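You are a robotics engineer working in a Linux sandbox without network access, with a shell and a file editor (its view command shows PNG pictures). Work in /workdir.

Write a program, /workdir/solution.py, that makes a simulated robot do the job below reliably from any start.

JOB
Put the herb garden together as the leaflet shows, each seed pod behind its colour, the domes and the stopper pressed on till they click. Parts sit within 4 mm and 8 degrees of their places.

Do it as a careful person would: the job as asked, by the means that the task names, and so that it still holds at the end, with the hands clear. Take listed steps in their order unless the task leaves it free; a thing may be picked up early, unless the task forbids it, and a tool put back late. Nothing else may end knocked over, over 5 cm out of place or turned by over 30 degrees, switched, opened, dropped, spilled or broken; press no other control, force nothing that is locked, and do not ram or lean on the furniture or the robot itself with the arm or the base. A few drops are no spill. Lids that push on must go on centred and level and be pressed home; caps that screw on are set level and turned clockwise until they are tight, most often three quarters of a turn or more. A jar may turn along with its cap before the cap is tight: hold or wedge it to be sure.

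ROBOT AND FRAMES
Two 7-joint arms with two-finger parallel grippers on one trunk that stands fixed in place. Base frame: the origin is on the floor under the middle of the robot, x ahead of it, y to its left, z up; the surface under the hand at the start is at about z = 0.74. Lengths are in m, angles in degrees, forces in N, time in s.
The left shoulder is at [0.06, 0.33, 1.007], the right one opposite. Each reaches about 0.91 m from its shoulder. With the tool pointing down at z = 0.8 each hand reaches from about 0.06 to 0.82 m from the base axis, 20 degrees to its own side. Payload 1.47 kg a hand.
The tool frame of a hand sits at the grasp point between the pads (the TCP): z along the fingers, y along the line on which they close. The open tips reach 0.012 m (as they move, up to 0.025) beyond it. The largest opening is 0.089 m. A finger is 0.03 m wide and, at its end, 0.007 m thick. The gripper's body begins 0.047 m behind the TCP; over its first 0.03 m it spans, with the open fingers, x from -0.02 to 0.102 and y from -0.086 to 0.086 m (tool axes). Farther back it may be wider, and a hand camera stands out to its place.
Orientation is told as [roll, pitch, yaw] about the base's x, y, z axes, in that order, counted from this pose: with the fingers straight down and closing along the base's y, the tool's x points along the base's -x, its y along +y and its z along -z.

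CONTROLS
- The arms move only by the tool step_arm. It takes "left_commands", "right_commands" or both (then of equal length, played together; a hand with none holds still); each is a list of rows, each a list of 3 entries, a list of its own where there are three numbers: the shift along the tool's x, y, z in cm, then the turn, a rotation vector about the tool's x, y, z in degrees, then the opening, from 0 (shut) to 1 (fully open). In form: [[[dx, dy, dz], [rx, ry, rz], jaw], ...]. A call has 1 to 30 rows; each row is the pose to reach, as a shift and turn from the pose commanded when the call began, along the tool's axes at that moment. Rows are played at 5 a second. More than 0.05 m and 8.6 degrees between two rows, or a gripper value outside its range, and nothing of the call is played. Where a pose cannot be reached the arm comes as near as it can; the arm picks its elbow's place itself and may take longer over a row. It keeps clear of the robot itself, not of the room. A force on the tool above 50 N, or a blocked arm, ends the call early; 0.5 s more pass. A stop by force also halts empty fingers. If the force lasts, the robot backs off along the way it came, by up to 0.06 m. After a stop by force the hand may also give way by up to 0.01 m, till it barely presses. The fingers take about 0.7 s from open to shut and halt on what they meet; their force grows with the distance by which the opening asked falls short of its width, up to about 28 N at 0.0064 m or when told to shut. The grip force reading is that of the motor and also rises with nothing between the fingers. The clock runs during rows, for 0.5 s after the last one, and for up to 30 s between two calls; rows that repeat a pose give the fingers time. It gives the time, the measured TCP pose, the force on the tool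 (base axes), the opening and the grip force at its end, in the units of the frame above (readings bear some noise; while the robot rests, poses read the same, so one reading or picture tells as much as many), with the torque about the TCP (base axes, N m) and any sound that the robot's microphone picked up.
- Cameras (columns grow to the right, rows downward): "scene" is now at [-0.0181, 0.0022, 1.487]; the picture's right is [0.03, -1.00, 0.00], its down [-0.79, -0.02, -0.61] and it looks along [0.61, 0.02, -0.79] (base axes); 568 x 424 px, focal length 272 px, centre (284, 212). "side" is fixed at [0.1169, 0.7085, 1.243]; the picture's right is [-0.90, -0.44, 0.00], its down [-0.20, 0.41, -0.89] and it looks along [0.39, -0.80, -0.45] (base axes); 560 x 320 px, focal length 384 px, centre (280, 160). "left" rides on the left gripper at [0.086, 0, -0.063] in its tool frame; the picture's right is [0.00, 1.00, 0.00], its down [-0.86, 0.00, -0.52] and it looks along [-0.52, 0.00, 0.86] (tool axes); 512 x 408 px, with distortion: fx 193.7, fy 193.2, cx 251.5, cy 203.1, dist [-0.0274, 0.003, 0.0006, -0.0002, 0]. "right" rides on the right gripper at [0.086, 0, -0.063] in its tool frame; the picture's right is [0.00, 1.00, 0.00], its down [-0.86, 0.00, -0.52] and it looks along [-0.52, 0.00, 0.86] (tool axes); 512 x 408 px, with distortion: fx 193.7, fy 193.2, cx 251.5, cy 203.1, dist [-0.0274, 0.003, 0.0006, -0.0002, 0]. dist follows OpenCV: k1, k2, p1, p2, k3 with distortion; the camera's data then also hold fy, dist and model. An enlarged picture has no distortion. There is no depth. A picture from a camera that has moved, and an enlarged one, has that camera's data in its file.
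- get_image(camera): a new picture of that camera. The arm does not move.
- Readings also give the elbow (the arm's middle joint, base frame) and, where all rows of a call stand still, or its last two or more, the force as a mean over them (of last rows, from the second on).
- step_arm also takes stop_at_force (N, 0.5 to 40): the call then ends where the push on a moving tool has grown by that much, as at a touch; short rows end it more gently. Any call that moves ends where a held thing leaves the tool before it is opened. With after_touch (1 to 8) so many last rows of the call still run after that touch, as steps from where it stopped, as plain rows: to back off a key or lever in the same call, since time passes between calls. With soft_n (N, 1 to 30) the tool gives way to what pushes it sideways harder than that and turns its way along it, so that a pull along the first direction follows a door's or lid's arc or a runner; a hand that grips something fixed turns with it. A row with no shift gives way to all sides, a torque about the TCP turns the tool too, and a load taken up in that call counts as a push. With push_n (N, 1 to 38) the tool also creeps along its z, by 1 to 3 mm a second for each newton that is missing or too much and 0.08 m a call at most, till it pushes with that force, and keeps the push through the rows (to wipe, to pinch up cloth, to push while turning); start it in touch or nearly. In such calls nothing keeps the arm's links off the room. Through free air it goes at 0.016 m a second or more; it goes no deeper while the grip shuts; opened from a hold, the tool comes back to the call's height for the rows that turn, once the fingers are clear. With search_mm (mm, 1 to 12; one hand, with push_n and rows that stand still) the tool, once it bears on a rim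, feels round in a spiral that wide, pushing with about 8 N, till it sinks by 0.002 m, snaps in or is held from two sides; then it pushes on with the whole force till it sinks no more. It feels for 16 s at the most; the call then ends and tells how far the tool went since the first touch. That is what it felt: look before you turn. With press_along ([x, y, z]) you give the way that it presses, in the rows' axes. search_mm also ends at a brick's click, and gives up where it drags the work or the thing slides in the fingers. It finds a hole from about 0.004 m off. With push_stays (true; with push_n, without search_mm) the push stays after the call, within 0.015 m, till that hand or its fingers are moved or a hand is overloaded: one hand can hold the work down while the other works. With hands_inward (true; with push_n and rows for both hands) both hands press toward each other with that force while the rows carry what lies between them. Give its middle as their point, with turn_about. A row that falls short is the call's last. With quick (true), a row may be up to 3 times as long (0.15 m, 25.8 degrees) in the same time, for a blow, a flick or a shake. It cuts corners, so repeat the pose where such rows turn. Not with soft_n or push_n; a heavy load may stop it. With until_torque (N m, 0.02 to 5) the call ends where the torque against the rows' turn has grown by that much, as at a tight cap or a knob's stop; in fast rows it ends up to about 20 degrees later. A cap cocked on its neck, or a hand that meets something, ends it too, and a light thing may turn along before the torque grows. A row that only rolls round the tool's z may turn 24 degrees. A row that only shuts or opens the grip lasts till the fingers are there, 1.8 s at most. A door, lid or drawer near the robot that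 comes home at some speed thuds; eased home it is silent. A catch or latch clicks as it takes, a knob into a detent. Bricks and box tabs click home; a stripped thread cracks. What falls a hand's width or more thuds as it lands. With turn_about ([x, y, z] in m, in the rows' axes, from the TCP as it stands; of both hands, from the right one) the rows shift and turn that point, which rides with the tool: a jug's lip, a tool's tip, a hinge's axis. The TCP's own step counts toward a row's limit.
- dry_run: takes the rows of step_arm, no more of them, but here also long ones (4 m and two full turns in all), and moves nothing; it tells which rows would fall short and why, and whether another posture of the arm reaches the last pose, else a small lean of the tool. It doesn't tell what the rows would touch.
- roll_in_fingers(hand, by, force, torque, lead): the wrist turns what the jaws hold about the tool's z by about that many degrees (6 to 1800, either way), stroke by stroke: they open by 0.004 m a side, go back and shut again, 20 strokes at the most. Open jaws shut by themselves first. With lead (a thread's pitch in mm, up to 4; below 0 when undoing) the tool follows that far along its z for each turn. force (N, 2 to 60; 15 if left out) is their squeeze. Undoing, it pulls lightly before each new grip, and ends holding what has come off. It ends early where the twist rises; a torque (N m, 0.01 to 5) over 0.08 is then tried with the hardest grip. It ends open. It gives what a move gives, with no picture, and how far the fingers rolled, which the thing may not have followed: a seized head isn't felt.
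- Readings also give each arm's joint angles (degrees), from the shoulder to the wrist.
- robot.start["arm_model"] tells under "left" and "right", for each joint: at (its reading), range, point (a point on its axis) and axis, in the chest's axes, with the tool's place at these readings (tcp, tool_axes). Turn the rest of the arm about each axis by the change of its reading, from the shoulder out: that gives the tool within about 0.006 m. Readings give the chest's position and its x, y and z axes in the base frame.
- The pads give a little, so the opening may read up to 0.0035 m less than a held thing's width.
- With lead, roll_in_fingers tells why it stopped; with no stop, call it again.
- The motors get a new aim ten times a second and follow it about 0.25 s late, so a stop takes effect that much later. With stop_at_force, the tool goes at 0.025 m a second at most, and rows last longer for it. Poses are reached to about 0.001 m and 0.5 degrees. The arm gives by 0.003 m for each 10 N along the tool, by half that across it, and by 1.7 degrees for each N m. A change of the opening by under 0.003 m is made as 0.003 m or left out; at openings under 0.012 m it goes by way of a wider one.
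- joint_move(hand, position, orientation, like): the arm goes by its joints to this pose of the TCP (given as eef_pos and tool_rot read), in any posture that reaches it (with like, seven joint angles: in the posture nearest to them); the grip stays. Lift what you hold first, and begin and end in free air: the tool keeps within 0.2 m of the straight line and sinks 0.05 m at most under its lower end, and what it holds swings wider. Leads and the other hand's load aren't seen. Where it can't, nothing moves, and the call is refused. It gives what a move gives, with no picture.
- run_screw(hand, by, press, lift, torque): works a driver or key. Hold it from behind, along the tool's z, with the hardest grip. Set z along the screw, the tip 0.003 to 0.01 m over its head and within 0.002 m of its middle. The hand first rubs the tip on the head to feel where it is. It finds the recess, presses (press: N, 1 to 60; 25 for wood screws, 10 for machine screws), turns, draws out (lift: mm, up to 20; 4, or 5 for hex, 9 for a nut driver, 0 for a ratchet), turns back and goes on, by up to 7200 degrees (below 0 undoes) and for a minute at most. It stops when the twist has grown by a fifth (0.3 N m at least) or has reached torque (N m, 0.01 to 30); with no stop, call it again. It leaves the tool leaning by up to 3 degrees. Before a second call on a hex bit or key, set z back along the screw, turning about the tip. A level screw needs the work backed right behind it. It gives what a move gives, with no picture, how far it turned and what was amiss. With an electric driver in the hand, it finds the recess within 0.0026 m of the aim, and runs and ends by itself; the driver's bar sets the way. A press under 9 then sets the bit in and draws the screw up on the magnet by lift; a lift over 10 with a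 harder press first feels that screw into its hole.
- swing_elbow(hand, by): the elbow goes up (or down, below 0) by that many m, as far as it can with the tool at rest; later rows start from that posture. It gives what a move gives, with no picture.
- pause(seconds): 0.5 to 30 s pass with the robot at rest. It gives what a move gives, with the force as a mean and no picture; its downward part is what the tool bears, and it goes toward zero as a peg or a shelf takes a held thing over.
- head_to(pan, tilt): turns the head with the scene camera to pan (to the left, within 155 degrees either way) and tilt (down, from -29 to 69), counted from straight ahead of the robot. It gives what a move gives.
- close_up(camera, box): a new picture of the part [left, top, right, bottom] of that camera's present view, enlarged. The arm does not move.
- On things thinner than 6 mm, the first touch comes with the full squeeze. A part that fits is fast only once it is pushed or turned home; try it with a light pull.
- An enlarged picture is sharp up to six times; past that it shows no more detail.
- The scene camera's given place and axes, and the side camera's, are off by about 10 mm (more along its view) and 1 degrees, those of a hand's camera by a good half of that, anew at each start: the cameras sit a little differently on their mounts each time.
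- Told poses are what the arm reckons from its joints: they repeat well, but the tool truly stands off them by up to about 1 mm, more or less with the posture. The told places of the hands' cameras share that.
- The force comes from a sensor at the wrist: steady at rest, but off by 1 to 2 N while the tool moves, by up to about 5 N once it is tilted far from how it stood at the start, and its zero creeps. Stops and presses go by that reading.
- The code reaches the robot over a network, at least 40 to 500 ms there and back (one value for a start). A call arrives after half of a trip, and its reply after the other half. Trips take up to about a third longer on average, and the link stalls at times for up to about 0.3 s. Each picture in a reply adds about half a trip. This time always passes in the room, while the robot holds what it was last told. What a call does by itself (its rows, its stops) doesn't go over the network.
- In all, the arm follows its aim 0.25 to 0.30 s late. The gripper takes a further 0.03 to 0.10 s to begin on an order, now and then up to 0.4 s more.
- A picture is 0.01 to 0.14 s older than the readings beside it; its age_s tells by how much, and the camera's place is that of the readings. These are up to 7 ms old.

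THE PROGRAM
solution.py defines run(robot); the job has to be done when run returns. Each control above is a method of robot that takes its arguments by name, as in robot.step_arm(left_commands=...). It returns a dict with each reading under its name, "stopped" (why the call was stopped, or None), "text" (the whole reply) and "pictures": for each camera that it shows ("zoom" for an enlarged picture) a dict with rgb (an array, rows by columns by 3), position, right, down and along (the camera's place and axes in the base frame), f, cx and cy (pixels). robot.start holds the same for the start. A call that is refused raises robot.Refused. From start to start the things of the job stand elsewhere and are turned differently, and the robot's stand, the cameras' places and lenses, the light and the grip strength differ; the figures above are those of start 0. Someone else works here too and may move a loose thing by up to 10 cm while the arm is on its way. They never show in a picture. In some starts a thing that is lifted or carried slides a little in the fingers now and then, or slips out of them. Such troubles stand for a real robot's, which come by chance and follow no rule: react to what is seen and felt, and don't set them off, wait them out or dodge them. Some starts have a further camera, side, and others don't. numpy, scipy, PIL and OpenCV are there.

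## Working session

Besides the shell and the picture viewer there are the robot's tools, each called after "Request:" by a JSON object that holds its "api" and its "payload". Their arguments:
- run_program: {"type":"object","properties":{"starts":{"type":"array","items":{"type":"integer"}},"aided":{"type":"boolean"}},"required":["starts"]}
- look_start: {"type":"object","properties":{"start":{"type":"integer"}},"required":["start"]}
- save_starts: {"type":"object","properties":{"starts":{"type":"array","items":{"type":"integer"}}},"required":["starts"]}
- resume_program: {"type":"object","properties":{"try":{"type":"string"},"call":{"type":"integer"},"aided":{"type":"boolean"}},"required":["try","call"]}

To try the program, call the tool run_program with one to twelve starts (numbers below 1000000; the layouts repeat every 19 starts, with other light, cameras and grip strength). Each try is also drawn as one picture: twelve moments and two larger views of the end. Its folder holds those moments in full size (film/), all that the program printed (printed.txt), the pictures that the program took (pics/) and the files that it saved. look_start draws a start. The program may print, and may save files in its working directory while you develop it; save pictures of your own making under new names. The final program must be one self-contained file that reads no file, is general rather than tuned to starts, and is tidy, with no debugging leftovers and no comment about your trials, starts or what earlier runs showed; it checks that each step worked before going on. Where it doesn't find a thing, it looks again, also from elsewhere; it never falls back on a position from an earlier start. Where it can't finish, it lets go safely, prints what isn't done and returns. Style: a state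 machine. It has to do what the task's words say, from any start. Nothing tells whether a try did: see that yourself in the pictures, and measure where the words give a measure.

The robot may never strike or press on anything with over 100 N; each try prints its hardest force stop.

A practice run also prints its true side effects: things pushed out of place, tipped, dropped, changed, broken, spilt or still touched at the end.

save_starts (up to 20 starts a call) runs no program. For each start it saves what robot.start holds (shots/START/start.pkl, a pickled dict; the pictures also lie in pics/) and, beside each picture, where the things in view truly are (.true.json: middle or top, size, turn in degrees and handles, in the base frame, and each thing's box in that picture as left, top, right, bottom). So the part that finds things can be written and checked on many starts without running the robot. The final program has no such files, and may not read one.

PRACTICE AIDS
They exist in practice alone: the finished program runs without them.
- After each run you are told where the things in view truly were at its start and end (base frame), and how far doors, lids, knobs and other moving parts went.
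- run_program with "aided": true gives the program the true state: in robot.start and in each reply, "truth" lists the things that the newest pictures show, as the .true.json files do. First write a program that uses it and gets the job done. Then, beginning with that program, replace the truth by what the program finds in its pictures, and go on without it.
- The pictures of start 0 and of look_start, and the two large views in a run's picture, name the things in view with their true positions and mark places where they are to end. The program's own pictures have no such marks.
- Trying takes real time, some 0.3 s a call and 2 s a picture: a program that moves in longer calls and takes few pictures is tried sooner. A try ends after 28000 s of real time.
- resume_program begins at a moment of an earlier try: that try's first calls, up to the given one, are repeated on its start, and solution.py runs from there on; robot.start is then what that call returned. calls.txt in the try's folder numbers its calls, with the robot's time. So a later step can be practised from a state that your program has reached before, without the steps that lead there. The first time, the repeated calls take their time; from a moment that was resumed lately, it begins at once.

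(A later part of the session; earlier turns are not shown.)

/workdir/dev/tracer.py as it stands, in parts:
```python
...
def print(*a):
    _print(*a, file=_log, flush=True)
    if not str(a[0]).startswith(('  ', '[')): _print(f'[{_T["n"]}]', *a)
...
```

View /tmp/m.png

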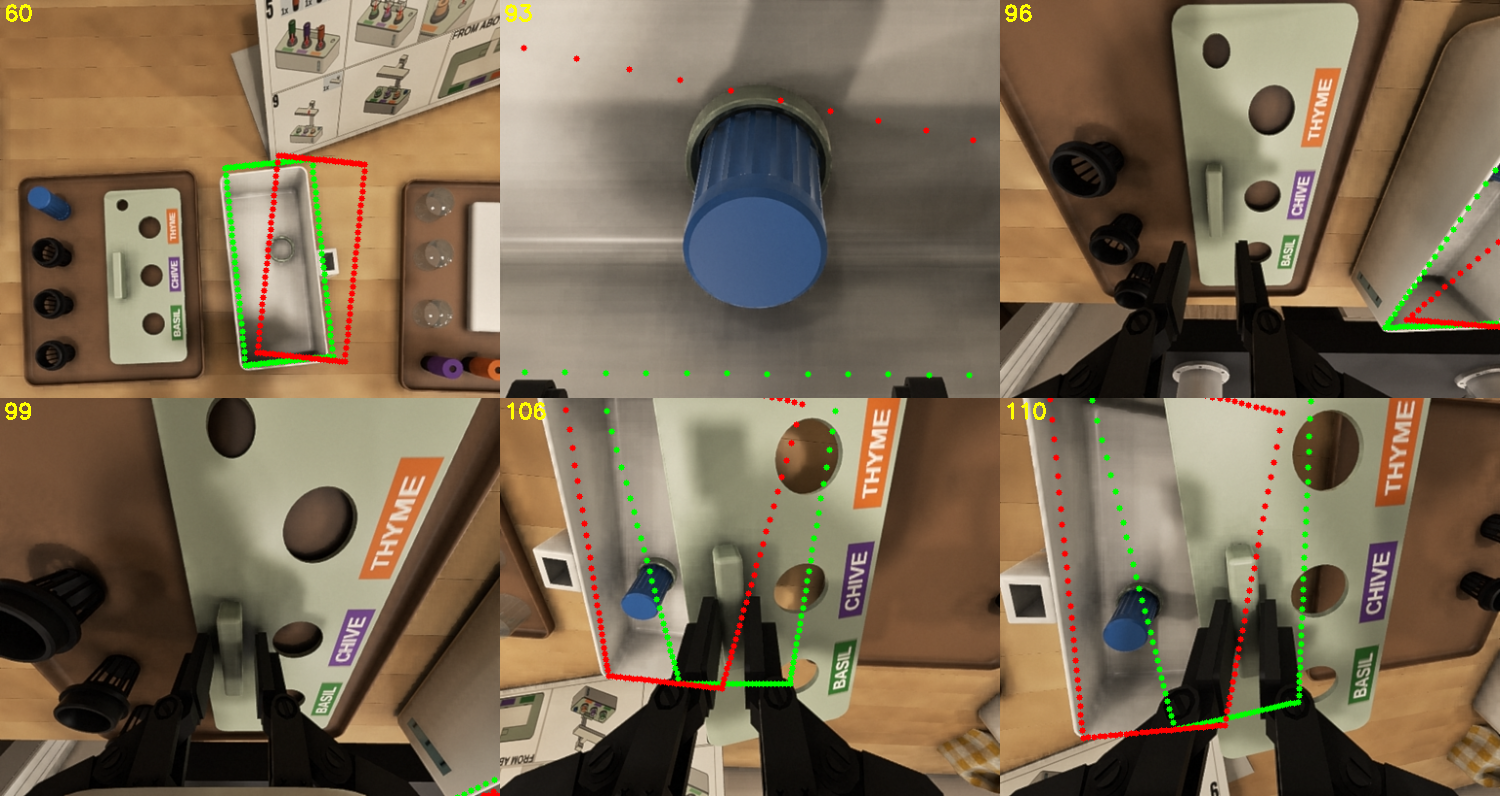

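```bash
cd /workdir; cp solution.py /tmp/final_f0edf2f.py
cat > solution.py <<'E'
def run(robot):
    s = robot.start
    for k in ('time_s','left_eef_pos','left_tool_rot','left_force','left_moment','left_grip_width','left_joint angles'):
        print(k, s.get(k))
    for cam in ('scene','side','left'):
        r = robot.get_image(camera=cam)
    for t in r.get('truth', []):
        if 'tank' in str(t) or 'deck' in str(t): print(t)
E
grep -n "def route" -A75 dev/core.py
```

```text
1189:def route(hand, target, terrain, load=np.zeros((0, 3)), sags=()):
1190-    """A low and clear way to a pose: a pose to rise to, then poses with their joints to swing to.
1191-
1192-    `load` holds points on what the hand carries; where it can, the way leaves them room to sink by `sags`.
1193-    """
1194-    points = np.concatenate([hand_points(round(hand.opening, 3)), load])
1195-    sunk = np.pad(sags, (len(points) - len(load), 0))[:, None] * UP
1196-    halfway = (hand.pose[:3, 3] + target[:3, 3]) / 2
1197-    inward = 0.12 * unit((hand.arm.shoulder - halfway) * (1, 1, 0))
1198-    first = ladder(hand, hand.pose, points, hand.joints) or [(hand.pose, hand.joints)]
1199-    last = ladder(hand, target, points)
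1200-    ways = [[first, last]] + [[first, ladder(hand, pose(place, target[:3, :3]), points), last]
1201-                              for place in (hand.pose[:3, 3], halfway + inward)]
1202-    best, most = None, -np.inf
1203-    for level, way in sorted(itertools.product(range(17), range(3)), key=lambda pair: pair[0] + 4 * pair[1]):
1204-        if all(ways[way]) and most < 0.028:
1205-            stops = [rungs[min(level, len(rungs) - 1)] for rungs in ways[way]]
1206-            path = np.concatenate([np.linspace(a[1], b[1], 50) for a, b in zip(stops, stops[1:])])
1207-            swept = spread_out(points, hand.arm.forward(path)[0])
1208-            headroom = terrain.headroom(swept - sunk, 16).min()
1209-            if headroom > most + 2 * MM and terrain.headroom(swept, 16).min() > 4 * MM:
1210-                best, most = stops, headroom
1211-    if best is None:
1212-        raise Setback(f"there is no clear way for the {hand.side} hand")
1213-    return best[0][0], best[1:]
1214-
1215-
1216-# ----------------------------------------------------------------------------------------------
1217-# What is known of the table
1218-# ----------------------------------------------------------------------------------------------
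1219-
1220-
1221-class Scene:
1222-    """The garden as far as it is built, the loose parts, and the heights of everything else."""
1223-
1224-    def __init__(self):
1225-        self.seats, self.herbs = leaflet(HERBS), None
1226-        self.built, self.loose, self.lost = {}, [], []
1227-        self.fixtures, self.floors = np.full(Terrain.SIZE, TABLE + 0.15, np.float32), None
1228-        self.random = np.random.default_rng(0)
1229-        self.extent = np.zeros((0, 2))     # points that are known to lie over the table
1230-
1231-    def things(self, *without):
1232-        return [thing for thing in [*self.built.values(), *self.loose] if thing not in without]
1233-
1234-    def terrain(self, *without):
1235-        return Terrain(self.fixtures, self.things(*without))
1236-
1237-    def open_seats(self):
1238-        return [seat for seat in self.seats if seat.name not in self.built]
1239-
1240-    def missing(self, kind):
1241-        """How many parts of a kind are still to be found."""
1242-        return sum(seat.kind is kind for seat in self.open_seats()) - sum(thing.kind is kind for thing in self.loose)
1243-
1244-    def lose(self, things, fallen=False):
1245-        for thing in things:
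1246-            thing.stray = fallen
1247-        self.lost += [thing for thing in things if thing not in self.lost]
1248-        self.loose = [thing for thing in self.loose if thing not in things]
1249-
1250-    def seat_places(self, seat):
1251-        """The poses in which a part sits rightly in a seat."""
1252-        places = self.built["tank"].pose @ seat.pose @ seat.kind.likes
1253-        return places[places[:, 2, 2] > 0.9]
1254-
1255-    def spare_places(self, thing, rest, count):
1256-        """Poses in which a part may be put aside on open ground, mostly well clear of others and near the robot."""
1257-        spots = Terrain.plots(0)[np.isfinite(self.floors)]
1258-        spots = spots[spatial.Delaunay(self.extent).find_simplex(spots[:, :2]) >= 0].repeat(4, 0)
1259-        footprint, places = np.concatenate([rest.inside, rest.beside[0]]), []
1260-        for x, y, _ in spots[np.argsort(length(spots) + self.random.uniform(0, 1, len(spots)) ** 0.3)]:
1261-            yaw = self.random.uniform(0, 360)
1262-            floors = self.floors[tuple((Terrain.cells(apply(flat_pose(x, y, 0, yaw), footprint)) // Terrain.PLOT).T)]
1263-            if np.ptp(floors) == 0 and len(places) < 3 * count:
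1264-                places.append(flat_pose(x, y, floors[0], yaw))
```

Request:
{"api": "resume_program", "payload": {"try": "052_start168", "call": 103, "aided": true}}

```text
start 168: the program ran to its end; ended at 207 s after 3 calls; force stops 0; side effects: garden deck is still touched; picture: runs/053_start168/film.png
truly, at the start (base frame, m): herb garden tank middle [0.531, 0.058, 0.775], turned -174.0 degrees; filter cartridge middle [0.635, 0.401, 0.77], turned -88.0 degrees; grow deck middle [0.529, 0.264, 0.76], turned 2.0 degrees; net basket middle [0.409, 0.393, 0.766], turned -88.0 degrees; basil seed pod middle [0.385, -0.299, 0.772], turned -92.0 degrees; net basket middle [0.485, 0.396, 0.766], turned -88.0 degrees; chive seed pod middle [0.389, -0.174, 0.772], turned -92.0 degrees; net basket middle [0.561, 0.398, 0.766], turned -88.0 degrees; thyme seed pod middle [0.387, -0.236, 0.772], turned -92.0 degrees; lamp post middle [0.504, -0.386, 0.752], turned -92.0 degrees; grow lamp middle [0.537, -0.295, 0.761], turned 178.0 degrees; sprouting dome middle [0.633, -0.18, 0.761], turned -92.0 degrees; sprouting dome middle [0.556, -0.177, 0.761], turned -92.0 degrees; sprouting dome middle [0.466, -0.174, 0.761], turned -92.0 degrees; filler stopper middle [0.454, -0.33, 0.755], turned -92.0 degrees; brown parts tray middle [0.507, -0.274, 0.747], turned -92.0 degrees
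truly, at the end (base frame, m): herb garden tank middle [0.532, 0.055, 0.775], turned -175.0 degrees; filter cartridge middle [0.57, 0.05, 0.773], turned -141.0 degrees; grow deck middle [0.526, 0.268, 0.854], turned 4.0 degrees; net basket middle [0.409, 0.393, 0.766], turned -88.0 degrees; basil seed pod middle [0.385, -0.299, 0.772], turned -92.0 degrees; net basket middle [0.485, 0.396, 0.766], turned -88.0 degrees; chive seed pod middle [0.389, -0.174, 0.772], turned -92.0 degrees; net basket middle [0.561, 0.398, 0.766], turned -88.0 degrees; thyme seed pod middle [0.387, -0.236, 0.772], turned -92.0 degrees; lamp post middle [0.504, -0.386, 0.752], turned -92.0 degrees; grow lamp middle [0.537, -0.295, 0.761], turned 178.0 degrees; sprouting dome middle [0.633, -0.18, 0.761], turned -92.0 degrees; sprouting dome middle [0.556, -0.177, 0.761], turned -92.0 degrees; sprouting dome middle [0.466, -0.174, 0.761], turned -92.0 degrees; filler stopper middle [0.454, -0.33, 0.755], turned -92.0 degrees; brown parts tray middle [0.526, 0.319, 0.747], turned -88.0 degrees
time_s 205.6
left_eef_pos [0.5263, 0.2995, 0.8966]
left_tool_rot [0.1, 0.1, -177.7]
left_force [-0.1, -0.2, -1.7]
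left_moment [0.08, -0.01, 0.0]
left_grip_width 0.0141
left_joint angles [1.6, 4.3, 2.2, 124.1, -0.1, 51.6, 6.0]
{'name': 'herb garden tank', 'centre': [0.532, 0.055, 0.775], 'size': [0.27, 0.147, 0.07], 'yaw': -175.0, 'tilt': 0, 'foot_top_z': [0.74, 0.81]}
{'name': 'grow deck', 'centre': [0.526, 0.268, 0.854], 'size': [0.27, 0.118, 0.032], 'yaw': 4.0, 'tilt': 16, 'foot_top_z': [0.804, 0.904]}
```

```bash
cd /workdir; cp dev/core.py solution.py; ls runs/053_start168/pics; python3 - <<'E'
import cv2,glob,numpy as np
fs=sorted(glob.glob('/workdir/runs/053_start168/pics/*.png'))[-3:]
print(fs)
ims=[cv2.imread(f) for f in fs]
ims=[cv2.resize(i,(int(i.shape[1]*520/i.shape[0]),520)) for i in ims]
cv2.imwrite('/tmp/m.png',np.hstack(ims))
E
grep -n "sags" dev/core.py; grep -n "^DECK" -A22 dev/core.py
```

```text
128_scene.json
128_scene.png
129_side.json
129_side.png
130_left.json
130_left.png
['/workdir/runs/053_start168/pics/128_scene.png', '/workdir/runs/053_start168/pics/129_side.png', '/workdir/runs/053_start168/pics/130_left.png']
430:        self.sags = 0.4 * length(self.box[:, :2]) * (shape is LAMP)     # held by its socket, its head may sink
1189:def route(hand, target, terrain, load=np.zeros((0, 3)), sags=()):
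1192:    `load` holds points on what the hand carries; where it can, the way leaves them room to sink by `sags`.
1195:    sunk = np.pad(sags, (len(points) - len(load), 0))[:, None] * UP
1383:            start, stops = route(hand, target, self.scene.terrain(thing), load, thing.kind.sags)
314:DECK_TOP = 13
315-
316-TANK = Shape(
317-    [Solid([(11, 0), (12, 1), (12, 68.8), (11.6, 69.6), (10.8, 70), (9.9, 69.6), (9.5, 68.8), (9.5, 3)],
318-           (123, 47), marks=()),
319-     Solid([(20, 3), (20, 15), (17.6, 15), (17.6, 3)], at=RING, marks=(1, 2), closed=True),
320-     rounded_block(*SOCKET, 36.5, 28, 70, 2, 2)],
321-    [rectangle(*SOCKET, 70, 12.3, 8.3)])
322:DECK = Shape(
323-    [Solid([(8.5, 0), (8.5, 9)], (123, 47), marks=()),
324-     Solid([(11.7, 9), (11.7, DECK_TOP)], (123, 47.2), marks=()),
325-     rounded_block(0, 35, 70, 12, 19.5, z=DECK_TOP - 1.5)],
326-    [circle(*hole, DECK_TOP, 17.55) for hole in HOLES] + [circle(*FILLER, DECK_TOP, 9.3)]
327-    + [rectangle(*label, DECK_TOP, 27.1, 8.8) for label in LABELS])
328-FILTER = Shape([Solid([(14.6, 0), (16.1, 1.5), (16.1, 50.5), (14.6, 52)])])
329-BASKET = Shape([Solid([(14.2, 0), (17.2, 33), (22.5, 33), (22.5, 36), (19.2, 36), (19.2, 44), (16.2, 44),
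330-                       (16.2, 33), (12, 2)], marks=(3, 4, 5, 6))])
331-POD = Shape([Solid([(11.3, 0), (14.1, 22), (14.1, 55.5), (13.6, 56)], marks=(1, 3))], [circle(0, 0, 56, 5)],
332-            dark_foot=22)
333-DOME = Shape([Solid([(20.4, 0), (22.2, 0), (21.5, 30.1), (15, 32.3), (7.5, 33.6), (0.5, 34)], marks=(0, 1, 2))],
334-             [circle(0, 0, 29, 19.75)], clear=True)
335-STOPPER = Shape([Solid([(8.5, 0), (9, 8), (12.5, 8), (12.5, 20.1), (11, 21.6)], marks=(2, 3, 4))])
336-POST = Shape([block(0, 0, 0.8, 23.4, 16, 188.4, 0.8, (0, 1))])     # its edges are rounded
337-LAMP = Shape([rounded_block(0, 0, 36, 27, 34, 1.4, 1.4), rounded_block(0, -32, 27.7, 42, 12.4, 1.2, z=0.55),
338-              rounded_block(0, -77.5, 200.5, 53.8, 14, 3.5, 6.1, z=0.65)])
339-
340-
341-# ----------------------------------------------------------------------------------------------
342-# The kinds of parts, the ways to hold them, and their places
343-# ----------------------------------------------------------------------------------------------
344-
```

View /tmp/m.png

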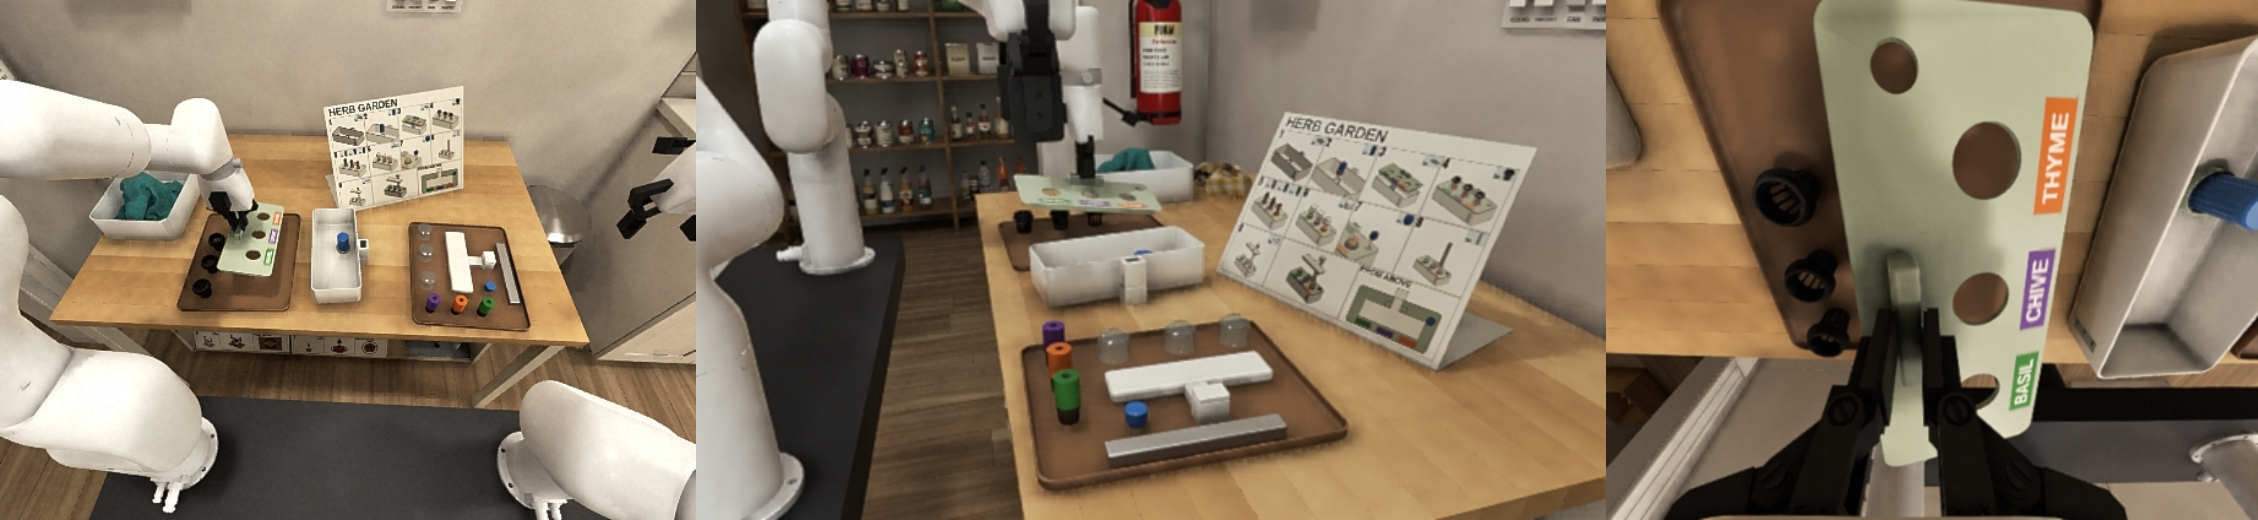

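```bash
cd /workdir; sed -n 1290,1799p dev/core.py
```

```text
        elif fit.guess is not base.pose:
            self.move_garden(fit.pose @ inverse(base.pose))

    def take_stock(self, views):
        """Finds the garden and the loose parts that are not where they were; fallen ones need a closer look."""
        self.lose([thing for thing in self.loose if not still_there(views, thing, self.things(thing))])
        self.find_garden(views)
        known, fallen = len(self.loose), [thing.kind for thing in self.lost if thing.stray]
        for kind in filter(self.missing, KINDS.values()):
            self.loose += detect(views, kind, self.things(), self.missing(kind))
        self.fixtures, self.floors = map_fixtures(views, self.things()), map_floors(views, self.things())
        self.extent = np.vstack([self.extent] + [apply(t.pose, t.shape.corners[::7])[:, :2] for t in self.things()])
        self.lose([thing for thing in self.loose[known:] if thing.kind in fallen])
        self.lost = [thing for thing in self.lost if self.missing(thing.kind)]
        if "deck" in self.built and self.herbs is None:
            self.herbs = read_labels(views, self.built["deck"])
            self.seats = leaflet(self.herbs)


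# ----------------------------------------------------------------------------------------------
# The job
# ----------------------------------------------------------------------------------------------


class State(enum.Enum):
    CALIBRATE = enum.auto()
    SURVEY = enum.auto()
    SEARCH = enum.auto()
    CHOOSE = enum.auto()
    APPROACH = enum.auto()
    GRASP = enum.auto()
    CARRY = enum.auto()
    FEEL = enum.auto()
    ALIGN = enum.auto()
    INSERT = enum.auto()
    RELEASE = enum.auto()
    CHECK = enum.auto()
    PRESS = enum.auto()
    PUT_ASIDE = enum.auto()
    RECOVER = enum.auto()
    FINISH = enum.auto()
    DONE = enum.auto()


class Gardener:
    """The state machine.  Each state is the method of its name, and returns the state to follow."""

    HOVER = 0.07
    PEEK = 0.035
    PATIENCE = 16
    STATIONS = [(0.41, 0.4), (0.41, 0.12), (0.55, 0.1), (0.55, 0.45), (0.33, 0.55), (0.33, 0.0)]
    NUDGES = [(0, 0), (0, 0), (0.7, 0), (-0.7, 0), (0, 0.7), (0, -0.7), (1.4, 0), (-1.4, 0)]

    def __init__(self, robot):
        self.robot = robot
        self.hands = [Hand(robot, "left"), Hand(robot, "right")]
        self.scene = Scene()
        self.hand = self.hands[0]
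        self.seat = self.thing = self.grip = None
        self.held = None        # the part's pose in the tool's frame
        self.aim = None         # the tool's pose with the part in its place
        self.fitting = None     # the part's place in the frame of the part that it goes into
        self.site = None        # the pose of that other part, as last measured
        self.detour = None      # where to put the part aside, if it can't go straight to its place
        self.failed = None      # the state of the last setback
        self.setbacks = 0       # in this step of the leaflet
        self.misses = 0         # with this hold of the part
        self.short = 0.0        # how far above its place the part was let go
        self.presses = 0        # since the part was let go
        self.picks = []         # the tool poses tried in this step
        self.home = False       # whether the part has clicked or been felt to be home
        self.stuck = False      # whether the part would not be lifted
        self.doubts = []

    def run(self):
        state = State.CALIBRATE
        while state is not State.DONE:
            if self.setbacks >= self.PATIENCE:
                state = State.FINISH
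            try:
                state = getattr(self, state.name.lower())()
            except (Setback, self.robot.Refused) as problem:
                print(f"{self.seat.name if self.seat else 'start'}: {problem}")
                self.failed, self.setbacks = state, self.setbacks + 1
                state = State.DONE if state is State.FINISH else State.RECOVER

    # Getting about and looking

    def travel(self, target, jaw=None):
        """Takes the working hand, with what it holds, over everything to a pose."""
        hand, thing = self.hand, self.thing
        if hand.held_width:
            load = apply(self.held, thing.kind.box)
            start, stops = route(hand, target, self.scene.terrain(thing), load, thing.kind.sags)
        else:
            start, stops = route(hand, target, self.scene.terrain())
        if start[2, 3] - hand.height > 3 * MM:
            hand.move(start, rest=0)
        for stop in stops:
            hand.swing(*stop)
        hand.move(target, jaw, rest=2)

    def park(self):
        place = pose((0.35, 0.45 * self.hand.sign, TABLE + 0.36), tool_axes(0))
        if length(place[:3, 3] - self.hand.pose[:3, 3]) > 0.02:
            self.travel(place)

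    def use(self, hand):
        """Parks the other hand and works on with this one."""
        self.hand = next(other for other in self.hands if other is not hand)
        self.park()
        self.hand = hand

    def overview(self, hand):
        """Pictures of a hand's half of the table from high above; from more places after setbacks."""
        self.use(hand)
        views = []
        for ahead, aside in self.STATIONS[:2 + 2 * (self.setbacks // 2)]:
            self.travel(pose((ahead, aside * hand.sign, TABLE + 0.36), tool_axes(0, 32)), FULL_OPENING)
            views.append(hand.picture([96, 0, 416, 256]))
        return views

    def look_around(self, point, radius, sides):
        """Pictures of a point from several sides, each given by the tool's heading and lean."""
        hand, terrain, views = self.hand, self.scene.terrain(), []
        for heading, lean in sides:
            axes = tool_axes(bearing(point - hand.arm.shoulder) + heading + 7 * self.setbacks, lean)
            station = pose(point - 0.19 * axes[:, 2], axes)
            if np.isfinite(tool_costs(hand, station[None], FULL_OPENING, terrain, 0, -0.2)[0][0]):
                self.travel(station)
                views.append(hand.look(point, radius))
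        return views

    def locate(self, slack):
        """Measures the loose part, expected within about `slack` mm of where it was, and tells how far off it is."""
        thing, kind, rest = self.thing, self.thing.kind, self.thing.rest
        view = self.hand.look(thing.middle, max(0.06, 1.25 * thing.shape.radius))
        yaw, play = kind.rests[rest].turns * slack / 2, 3 * kind.ranged
        level, askew = ((kind.stretch * slack, slack, *free, yaw) for free in ((play / 3, 0, 0), (play, play, play)))
        fit = likeliest(*[Fit([view], thing.shape, guess, spread, thing.frame, self.scene.things(thing))
                          for guess, spread in ((thing.pose, level), (thing.pose, askew), (thing.twin, level))])
        if fit.quality < 0.3:
            self.scene.lose([thing])
            raise Setback("the part is not where it was")
        before, thing.pose = thing.pose, fit.pose
        if fit.guess is not before:
            raise Setback("the part rests another way than it seemed")
        return length(fit.change[:2]) * MM

    def measure_hold(self, view):
        """Measures how the part sits in the fingers, in which it may have slid or turned."""
        hand, thing = self.hand, self.thing
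        fits = {doubt: Fit([view], thing.shape, hand.pose @ self.held, spread, hand.pads)
                for doubt, spread in thing.kind.slips.items()}
        fit = fits[max(fits, key=lambda doubt: fits[doubt].quality / doubt)]
        if fit.quality < 0.25:
            raise Setback("the part does not show in the fingers as it should")
        thing.pose, self.held = fit.pose, inverse(hand.pose) @ fit.pose

    def take_sight(self, views, close):
        """Measures the part and its place in one more picture and aims anew; tells how far off the part is."""
        hand, seat, thing = self.hand, self.seat, self.thing
        host = self.scene.built[seat.host]
        place = self.aim @ self.held
        mouth = place[:3, 3] + seat.depth * UP
        radius = 0.04 if close and seat.name != "deck" else np.clip(thing.shape.radius, 0.07, 0.13)
        views.append(hand.look((mouth + (hand.pose @ self.held)[:3, 3]) / 2, radius))
        self.measure_hold(views[-1])
        views[-1].screens.append((thing.shape, thing.pose))
        leans, turns = 0.7 * (seat.host == "post"), 0.8 * (not host.kind.round)
        site = Fit(views, host.shape, host.pose, (3, 3, 0.7 * thing.kind.ranged, leans, leans, turns), pose(mouth),
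                   self.scene.things(host, thing))
        if site.quality < 0.25:
            raise Setback(f"the {seat.host} is not where it was")
        self.site = site.pose
        self.aim = site.pose @ self.fitting @ inverse(self.held)
        return length((self.aim @ self.held - thing.pose)[:2, 3])

    def let_go(self):
        hand = self.hand
        hand.held_width = 0.0
        hand.move(jaw=self.grip.opening)
        hand.move(raised(hand.pose, self.HOVER), step=0.025, rest=2)

    # Planning

    def place_costs(self, hand, opening, held, places, terrain, least_room=-0.15):
        """Tool poses that put a held part at each of some places, with their costs and joints."""
        tools = places @ inverse(held)
        short = 0 if self.seat.force else self.seat.free
        costs, joints = tool_costs(hand, pose(short * UP) @ tools, opening, terrain,
                                   self.seat.depth + self.PEEK - short, least_room)
        mouths = places[:, None, :3, 3] + (self.seat.depth + 2 * MM) * UP
        eyes = (tools @ hand.lens)[:, None, :3, 3] + self.seat.depth * UP
        sights = mouths + np.linspace(0.3, 0.8, 50)[:, None] * (eyes - mouths)
        return tools, costs + 0.6 * (terrain.headroom(sights) < 0), joints

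    def plans(self, thing, grips, places):
        """The ways to take a part to one of some places: their cost, the hand, the grip and the part's pose."""
        terrain, likes = self.scene.terrain(thing), thing.pose @ thing.kind.likes
        for hand, grip in itertools.product(self.hands, grips):
            tools = likes @ grip.tool
            costs, joints = tool_costs(hand, tools, grip.opening, terrain, self.HOVER)
            if np.isfinite(costs).any():
                _, later, later_joints = self.place_costs(hand, grip.opening, inverse(grip.tool), places, terrain)
                rolls = np.abs(joints[:, 6:] - later_joints[:, 6]) + 0.5 * np.abs(joints[:, 6:] - hand.joints[6])
                costs += (later + rolls / 1200).min(1, initial=np.inf) + grip.cost + 0.1 * (hand is not self.hand)
                for pick in self.picks:
                    alike = length(turn_vector(pick[:3, :3].T @ tools[:, :3, :3])) < 25
                    costs += 0.5 * alike * (length(tools[:, :3, 3] - pick[:3, 3]) < 0.025)
                if np.isfinite(costs).any():
                    yield costs.min(), thing, hand, grip, likes[costs.argmin()]

    def detours(self, thing, places):
        """Plans that turn a fallen part, or else move a part to where it is easier to take; and where they put it."""
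        kind, rest = thing.kind, thing.rest
        fallen = kind.round and rest > 0
        grips = kind.turners[rest - 1] if fallen else kind.grips
        for goal in (rest - 1, rest) if fallen else (rest,):
            spare = [place @ kind.likes for place in self.scene.spare_places(thing, kind.rests[goal], 40)
                     if fallen or any(plan[0] < 2 for plan in self.plans(Thing(kind, place), grips, places))]
            spare = np.reshape(spare, (-1, 4, 4))
            plans = list(self.plans(thing, grips, spare))
            if plans:
                return plans, spare
        return [], None

    def take_aim(self, places):
        """Picks the easiest way to put the held part at one of some places."""
        hand, terrain = self.hand, self.scene.terrain(self.thing)
        tools, costs, joints = self.place_costs(hand, self.grip.opening, self.held, places, terrain, -0.3)
        if not np.isfinite(costs).any():
            raise Setback("the place is out of reach with this hold")
        self.aim = tools[(costs + np.abs(joints[:, 6] - hand.joints[6]) / 1200).argmin()]

    # States

    def calibrate(self):
        """Finds how a camera sits on its hand, by looking at one large part from several sides."""
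        hand = next(hand for hand in self.hands if not hand.calibrated)
        hand.mount = np.eye(4)
        views = self.overview(hand)
        hand.wood = wood_tint(views)
        mark = find_mark(views, hand)
        self.scene.fixtures = map_fixtures(views, [mark])
        seen = showing(views, mark.middle, 40)
        seen += self.look_around(mark.middle, mark.shape.radius, ((-100, 0), (0, 25), (10, 0), (80, 0), (155, -15)))
        if sum(fit_mount(seen, hand, mark) < 1.5) < max(4, len(seen) - 2 - self.setbacks):
            raise Setback(f"the {hand.side} camera's pictures do not agree")
        hand.calibrated, self.setbacks = True, 0
        return State.SURVEY if all(hand.calibrated for hand in self.hands) else State.CALIBRATE

    def survey(self):
        """Looks over the whole table."""
        hands = sorted(self.hands, key=lambda hand: hand is not self.hand)
        self.scene.take_stock([view for hand in hands for view in self.overview(hand)])
        return State.SEARCH if self.scene.lost else State.CHOOSE

    def search(self):
        """Looks for lost parts, in any pose, round where each was last."""
        scene = self.scene
        for thing in scene.lost[::-1]:
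            thing.stray = False
            if scene.missing(thing.kind):
                point = np.append(thing.middle[:2], TABLE + 0.06)
                self.use(min(self.hands, key=lambda hand: length(point - hand.arm.shoulder)))
                views = self.look_around(point, 0.14, ((-110, -15), (-20, 0), (10, 30), (80, -15), (165, -20)))
                found = find_stray(views, thing, scene.things()) if len(views) > 1 else []
                scene.fixtures[Terrain(0, found).widened[-1] > TABLE + MM] = 0
                scene.loose += found
        return State.CHOOSE

    def choose(self):
        """Takes the leaflet's next step, and picks the part, the hand and the grip for it."""
        if not self.scene.open_seats():
            return State.FINISH
        self.seat = self.scene.open_seats()[0]
        kind, places = self.seat.kind, self.scene.seat_places(self.seat)
        things = [thing for thing in self.scene.loose if thing.kind is kind]
        things = [thing for thing in things if thing.stray] or things
        if not things:
            raise Setback("the part is not in sight")
        plans = [plan for thing in things for plan in self.plans(thing, kind.grips, places)]
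        self.detour = None
        for thing in things:
            if not plans and self.setbacks:
                plans, self.detour = self.detours(thing, places)
        if not plans:
            self.scene.lose(things)
            raise Setback("no hand can take the part to its place")
        _, self.thing, hand, self.grip, self.thing.pose = min(plans, key=lambda plan: plan[0])
        self.picks.append(self.thing.pose @ self.grip.tool)
        self.use(hand)
        return State.APPROACH

    def approach(self):
        """Goes over the part and makes sure of where it is."""
        self.travel(raised(self.thing.pose @ self.grip.tool, self.HOVER), self.grip.opening)
        self.locate(3)
        return State.GRASP

    def grasp(self):
        """Comes down round the part, looks whether it is still there, takes it and lifts it.

        After setbacks it makes do with a shallow hold.  A part that is stuck in its own place stays there.
        """
        hand, thing = self.hand, self.thing
        target = thing.pose @ self.grip.tool
        hand.move(raised(target, min(self.HOVER, thing.top - TABLE + 6 * MM)), rest=0)
        if hand.lower(target[2, 3], 4):
            if hand.height > target[2, 3] + (2.5 if self.setbacks < 2 else 7) * MM:
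                raise Setback("the fingers met something on their way down")
            hand.move(raised(hand.pose, MM), rest=2)
        if self.locate(2) > 4 * MM:
            raise Setback("the part is not between the fingers")
        idle = hand.force
        hand.move(jaw=0, rest=2)
        if abs(hand.opening - self.grip.width) > 3 * MM:
            raise Setback("the fingers did not close on the part")
        self.held = inverse(hand.pose) @ thing.pose
        self.held[1, 3] = inverse(self.grip.tool)[1, 3]
        hand.held_width, hand.clicked, self.misses = hand.opening, False, 0
        self.stuck = not hand.lift(0.02, idle)
        if not self.stuck:
            return State.CARRY if self.detour is None else State.PUT_ASIDE
        hand.held_width = 0.0
        away = apply(self.scene.seat_places(self.seat)[0], thing.shape.middle) - thing.middle
        if length(away) > 10 * MM:
            raise Setback("the part is stuck fast")
        self.aim = raised(thing.pose, away[2]) @ inverse(self.held)
        return State.RELEASE

    def carry(self):
        """Brings the part to where the camera sees both it and its place."""
        seat = self.seat
        self.take_aim(self.scene.seat_places(seat))
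        self.fitting = inverse(self.scene.built[seat.host].pose) @ self.aim @ self.held
        peek = raised(self.aim, seat.depth + self.PEEK)
        if seat.name == "deck":
            peek = shifted(peek, -0.05 * self.scene.built["tank"].pose[:3, 1] - (0.03, 0, 0))
        self.travel(peek)
        return State.ALIGN if seat.kind.ranged else State.FEEL

    def feel(self):
        """Touches the rim of the place with the part's foot, which tells how far from the camera that is."""
        hand, depth = self.hand, self.seat.depth
        for _ in range(3):
            self.take_sight([], False)
            rim = shifted(self.aim, 8 * MM * self.aim[:3, 1] + depth * UP)
            hand.move(raised(rim, 0.02), step=0.02, rest=2)
            if not hand.lower(rim[2, 3] - 0.015):
                hand.move(raised(rim, self.PEEK), step=0.02)
                raise Setback("the part does not meet the rim of its place")
            place, seen, pads = self.aim @ self.held, hand.pose @ self.held, hand.pads[:3, 3]
            sight, error = (seen - hand.pose @ hand.lens @ hand.mount)[:3, 3], rim[2, 3] - hand.height
            foot = seen[:3, 3] + sight * error / sight[2]
            pitch = turn(np.degrees(np.cross(unit(seen[:3, 3] - pads), unit(foot - pads))))
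            self.held = inverse(hand.pose) @ pose(foot, pitch @ seen[:3, :3])
            self.aim = place @ inverse(self.held)
            hand.move(raised(hand.pose, 0.015), rest=0)
            hand.move(raised(self.aim, depth + 0.02), rest=3)
            if abs(error) < 4.5 * MM:
                return State.ALIGN
        raise Setback("the part's foot is not where it shows")

    def align(self):
        """Brings the part just over its place, measuring both in the same pictures."""
        hand, seat, views = self.hand, self.seat, []
        self.take_sight([] if seat.name == "deck" else views, False)
        hand.move(raised(self.aim, seat.depth + self.PEEK / 2), step=0.03, rest=0)
        for _ in range(3):
            hand.move(raised(self.aim, seat.depth + seat.gap), step=0.02, rest=3)
            if self.take_sight(views, True) < 0.8 * MM:
                break
        if seat.name not in ("filter", "lamp"):
            self.scene.move_garden(self.site @ inverse(self.scene.built[seat.host].pose))
        return State.INSERT

    def insert(self):
        """Lowers the part into its place, giving way sideways where it catches, and pushes it home."""
        hand, seat = self.hand, self.seat
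        ahead = unit(self.aim[:3, 0] * (1, 1, 0))
        nudge_ahead, nudge_aside = self.NUDGES[self.misses]
        target = shifted(self.aim, MM * (nudge_ahead * ahead + nudge_aside * np.cross(UP, ahead)))
        hand.move(raised(target, seat.depth + 3 * MM), rest=2)
        idle, bottom, before = hand.force, target[2, 3], np.inf
        while bottom + seat.free < hand.height < before - MM:
            if not hand.lower(bottom - 7 * MM):
                raise Setback("the part meets nothing in its place")
            before = hand.height
            if hand.height > bottom + seat.free:
                hand.press(5, idle, soft_n=1.5)
        if hand.height > bottom + seat.slack:
            if hand.lift(bottom + seat.depth + 0.01 - hand.height, idle):
                raise Setback("the part does not go in")
        elif seat.force and not hand.clicked:
            hand.press(seat.force, idle)
        self.aim[:2, 3] = hand.pose[:2, 3]
        return State.RELEASE

    def release(self):
        self.thing.pose, self.short = self.aim @ self.held, max(0, self.hand.height - self.aim[2, 3])
        self.let_go()
        self.presses, self.home = 0, self.hand.clicked or not self.seat.force
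        return State.CHECK

    def check(self):
        """Makes sure that the part sits in its place; one that sits askew and is not fast is taken again."""
        thing, seat, scene = self.thing, self.seat, self.scene
        view = self.hand.look(thing.middle, max(0.05, 1.25 * thing.shape.radius))
        turns, rise = 1.0 * (not thing.kind.round), min(10, 0.5 * self.short / MM)
        fit = likeliest(*[Fit([view], thing.shape, thing.pose, spread, pose(thing.pose[:3, 3]), scene.things(thing))
                          for spread in ((1.5, 1.5, 1 + rise, 1.5, 1.5, turns), (4, 4, 5 + rise, 7, 7, 3 * turns))])
        drift, height = (fit.pose - thing.pose)[:3, 3] * (1, 1, 0), fit.pose[2, 3] - TABLE - seat.pose[2, 3]
        felt, fast = self.presses and self.home, self.hand.clicked or self.stuck
        askew = (length(drift) > (8 if self.presses else 4) * MM or angle_between(fit.pose[:3, 2], UP) > seat.slant
                 or not (felt or -4 * MM < height < (2.3 * MM if self.home else min(seat.slack, 7 * MM))))
        if fit.quality < 0.25 and not fast:
            scene.lose([thing], fallen=True)
            raise Setback("the part is not in its place")
        if askew and not fast:
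            thing.pose, thing.stray = fit.pose, True
            raise Setback("the part sits askew")
        if seat.force and fit.quality > 0.25 and not askew:
            thing.pose = shifted(thing.pose, drift)
            scene.move_garden(pose((thing.pose - scene.built["tank"].pose @ seat.pose)[:3, 3]))
        if not self.home and self.presses < 3:
            return State.PRESS
        if not self.home or (askew and self.stuck):
            self.doubts.append(seat.name)
        scene.loose.remove(thing)
        scene.built[seat.name], thing.pose = thing, scene.built["tank"].pose @ seat.pose
        self.setbacks, self.picks = 0, []
        return State.SURVEY if seat.name == "deck" else State.CHOOSE

    def press(self):
        """Presses on the part with the shut finger tips until it clicks, or is felt to be home."""
        hand, axes = self.hand, self.aim[:3, :3]
        top = np.append(self.thing.middle[:2], self.thing.top)
        corner = -0.015 * np.sign(axes[2, 0]) * (abs(axes[2, 0]) > 0.08)
        target = pose(top - axes @ (corner, 0, tip_reach(0)), axes)
        self.presses += 1
        hand.move(raised(target, 0.03), jaw=0)
        hand.move(raised(target, 0.012), rest=2)
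        idle = hand.force
        if not hand.lower(target[2, 3] - 5 * MM):
            raise Setback("the finger tips do not meet the part")
        for force in (30, 38):
            if not self.home:
                hand.press(force, idle)
                self.home = hand.clicked if self.seat.clicks else hand.height < target[2, 3] + 1.5 * MM
        hand.move(raised(hand.pose, 0.015), rest=0)
        hand.move(raised(self.aim, self.HOVER), jaw=self.grip.opening, rest=3)
        return State.CHECK

    def put_aside(self):
        """Puts the held part down on open ground: for a detour, or else where it was found."""
        hand, thing = self.hand, self.thing
        if self.detour is None or self.misses > 1:
            spare = [thing.origin, *self.scene.spare_places(thing, thing.kind.rests[0], 10)]
            self.detour = np.concatenate([place @ thing.kind.likes for place in spare])
        self.take_aim(self.detour)
        self.travel(raised(self.aim, 0.025))
        hand.lower(self.aim[2, 3] - 8 * MM, 2)
        thing.origin = thing.pose = self.aim @ self.held
        thing.stray = False
        self.let_go()
        self.setbacks += 1
        return State.SURVEY

    def recover(self):
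        """Gets the hand free after a setback, and decides where to take up the work."""
        hand = self.hand
        if hand.held_width:
            self.misses += 1
            tries = len(self.NUDGES) if self.failed is State.INSERT else 2
            return State.CARRY if self.detour is None and self.misses < tries else State.PUT_ASIDE
        if self.failed in (State.FEEL, State.ALIGN, State.INSERT):
            return State.RELEASE
        if self.failed in (State.CARRY, State.PUT_ASIDE):
            self.thing.pose = hand.pose @ self.held
            self.scene.lose([self.thing], fallen=True)
        puzzled = self.failed in (State.APPROACH, State.GRASP) and self.setbacks % 2 == 0
        if puzzled:
            self.scene.lose([self.thing])
        if self.failed in (State.APPROACH, State.CHECK) and self.thing in self.scene.loose and not hand.stopped:
            return State.CHOOSE
        if hand.height < TABLE + 0.3 and self.grip:
            self.let_go()
        if puzzled:
            return State.SEARCH
        return State.SURVEY if all(hand.calibrated for hand in self.hands) else State.CALIBRATE

    def finish(self):
        """Tells how far the job got, puts down what is held and takes the hands away."""
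        undone = [seat.name for seat in self.scene.open_seats()] + [f"{name} not quite home" for name in self.doubts]
        print("Not done: " + ", ".join(undone) if undone else "The herb garden is put together.")
        if self.hand.held_width:
            with contextlib.suppress(Setback, self.robot.Refused):
                self.put_aside()
        if self.hand.held_width:
            self.hand.lower(TABLE)
        if undone and self.grip:
            self.let_go()
        self.park()
        return State.DONE


def run(robot):
    Gardener(robot).run()
```

```bash
cd /workdir/dev; sed -n 405,440p core.py; grep -n "sags" p*.py; cat e52.py; cat t_route.py | head -60
```

```text
class Kind:
    """A kind of part.

    `colour` and `tolerance` are tints (see `tint`) counted from the table's wood, `tilts` are the
    rotation vectors that lead to the ways it may rest, the likeliest first, and `likes` are the
    motions that leave it looking the same.  `turners` holds, for each rest after the first, the
    grips that turn it from there to the rest before.  `slips` are the ways it may move in the fingers
    (spreads, see `Fit`), each under the factor by which it must fit a picture better than a mere slide.
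    """

    def __init__(self, name, shape, colour, tolerance, grips=(), tilts=((0, 0, 0),), likes=(np.eye(4),), turners=()):
        self.name, self.shape, self.grips, self.likes, self.turners = name, shape, grips, np.array(likes), turners
        self.round = len(likes) >= len(SPINS)
        self.ranged = shape is not POST             # whether one picture tells how far away it is
        self.stretch = 4 if shape is POST else 1    # how much less sure its place is along its length
        self.slips = {1.0: (3, 0.7, 3, 0.2, 0.2, 0.3), 1.1: (3, 0.7, 3, 0.4, 3, 0.4)}
        if not self.ranged:
            self.slips = {1.0: (0, 0.7, 3, 0.2, 0, 0.3), 1.5: (0, 1.5, 4, 4, 6, 2)}
        elif not self.round:
            self.slips[1.3] = (3, 1.5, 4, 6, 6, 3)
        self.colour, self.tolerance = np.array(colour), np.array(tolerance)
        self.rests = [Rest(shape, tilt, not self.round or tilt[1] % 180 != 0) for tilt in tilts]
        self.box = lattice(shape.corners.min(0), shape.corners.max(0), 12 * MM)
        self.sags = 0.4 * length(self.box[:, :2]) * (shape is LAMP)     # held by its socket, its head may sink


def half_turns(shape):
    """The motions that turn a shape over about each of its axes, and the one that leaves it."""
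    return [about(shape.middle, vector) for vector in 180 * np.eye(4, 3)]


def round_kind(name, shape, grips, foot, head, colour, tolerance=(0.3, 0.3, 1.0), lying=90):
    """A kind of turned part; `foot` and `head` give the width and reach of its turning grips at either end."""
    turners = [turning_grips(shape, *foot), turning_grips(shape, *head, from_top=True)]
p2c_kinds.py:90:        self.sags = 0.4 * length(self.box[:, :2]) * (shape is LAMP)     # held by its socket, its head may sink
p5_plan.py:100:def route(hand, target, terrain, load=np.zeros((0, 3)), sags=()):
p5_plan.py:103:    `load` holds points on what the hand carries; where it can, the way leaves them room to sink by `sags`.
p5_plan.py:106:    sunk = np.pad(sags, (len(points) - len(load), 0))[:, None] * UP
p6_machine.py:75:            start, stops = route(hand, target, self.scene.terrain(thing), load, thing.kind.sags)
from t_route import *
from multiprocessing import Pool
import os,re
def one(d):
    R=Run(d); fs=R.fits('grasp','LAMP')
    if not fs: return None
    f=[x for x in fs if x['n']==fs[0]['n']][0]; n=f['n']; g=scene(R,n); V=R.t['views'][n]
    if 'post' not in g.scene.built: return None
    h=g.hand=[x for x in g.hands if x.side==V['side']][0]; T=V['T']
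    g.thing=[t for t in g.scene.loose if t.kind.name=='lamp'][0]; g.held=inverse(T)@f['pose']; g.seat=g.scene.seats[-1]
    g.grip=min(KINDS['lamp'].grips,key=lambda k:np.abs(inverse(k.tool)-g.held)[:3,:3].sum())
    h.pose=raised(T,0.02); h.joints=h.arm.inverse([h.pose])[0][0]; h.opening=g.grip.width
    try: g.take_aim(g.scene.seat_places(g.seat))
    except Setback as e: return f'{d} {e}'
    ter=g.scene.terrain(g.thing); load=apply(g.held,KINDS['lamp'].box); s=f'L{int(d.split("start")[1])%19:2d} {d:13s} w{g.grip.width*1000:.0f}'
    for sags in (0*KINDS['lamp'].sags,KINDS['lamp'].sags):
        t=time.time()
        try: start,stops=route(h,raised(g.aim,0.062),ter,load,sags)
        except Setback as e: s+=' | none'; continue
        js=[h.arm.inverse([start],h.joints)[0][0]]+[j for _,j in stops]
        P=spread_out(load,h.arm.forward(np.concatenate([np.linspace(a,b,50) for a,b in zip(js,js[1:])]))[0])
        s+=f' | z {[round(float(p[2,3]),2) for p in [start]+[p for p,_ in stops]]} room {1000*ter.headroom(P,16).min():.0f}/{1000*ter.headroom(P-KINDS["lamp"].sags[:,None]*UP,16).min():.0f} {time.time()-t:.1f}s'
    return s
ds=sorted(os.path.basename(os.path.dirname(f)) for f in glob.glob('/workdir/runs/0[34]*/trace.pkl') if os.path.basename(os.path.dirname(f))[:3] in ('036','037','039','040','041','044'))
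with Pool(2) as p: print('\n'.join(sorted(r for r in p.map(one,ds) if r)))
from rp import *
class Rb: start=pickle.load(open('/workdir/shots/0/start.pkl','rb'))
def scene(R,n):
    s=R.t['scenes'][max(k for k in R.t['scenes'] if k<=n)]; g=Gardener(Rb); sc=g.scene
    sc.built={k:Thing(KINDS[a],T) for k,(a,T) in s['built'].items()}; sc.loose=[Thing(KINDS[a],T) for a,T in s['loose']]
    sc.fixtures=np.kron(s['fixtures'],np.ones((4,4),np.float32)); sc.floors=s['floors']; sc.extent=s['extent']; return g
def check(g,start,stops,thing):
    h=g.hand; ter=g.scene.terrain(thing); S=thing.shape
    dense=apply(g.held,lattice(S.corners.min(0),S.corners.max(0),0.008)); js=[h.arm.inverse([start],h.joints)[0][0]]+[j for _,j in stops]
    print('start z %.3f'%start[2,3],[ (p[:3,3].round(3),j.round()) for p,j in stops])
    for a,b in zip(js,js[1:]):
        T=h.arm.forward(np.linspace(a,b,100))[0]
        print(' load',(ter.headroom(spread_out(dense,T),4)[::5]*1000).round(),'\n hand',(ter.headroom(spread_out(hand_points(h.opening),T),4)[::5]*1000).round())
if __name__=='__main__':
    R=Run('026_start32'); g=scene(R,443); h=g.hand=g.hands[1]; f=[f for f in R.t['fits'] if f['n']==443][0]; T=R.t['views'][443]['T']
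    g.thing=[t for t in g.scene.loose if t.kind.name=='post'][0]; g.held=inverse(T)@f['pose']; g.seat=g.scene.seats[-2]; g.grip=POST_GRIPS[0]
    h.pose=raised(T,0.005); h.joints=h.arm.inverse([h.pose],np.array([67,36,-4,84,-53,99,-52.]))[0][0]; h.opening=0.024
    pl=g.thing.origin@g.thing.kind.likes; g.take_aim(pl); print(g.aim.round(2))
    check(g,*route(h,raised(g.aim,0.025),g.scene.terrain(g.thing),apply(g.held,KINDS["post"].box)),g.thing)
    R=Run('026_start27'); g=scene(R,512); h=g.hand=g.hands[1]; f=[f for f in R.t['fits'] if f['n']==512][0]; T=R.t['views'][512]['T']
    g.thing=g.scene.loose[0]; g.held=inverse(T)@f['pose']; g.seat=g.scene.seats[-1]; g.grip=KINDS['lamp'].grips[0]
    h.pose=raised(T,0.03); h.joints=h.arm.inverse([h.pose])[0][0]; h.opening=0.027; g.take_aim(g.scene.seat_places(g.seat))
    check(g,*route(h,raised(g.aim,0.062),g.scene.terrain(g.thing),apply(g.held,KINDS["lamp"].box)),g.thing)
```

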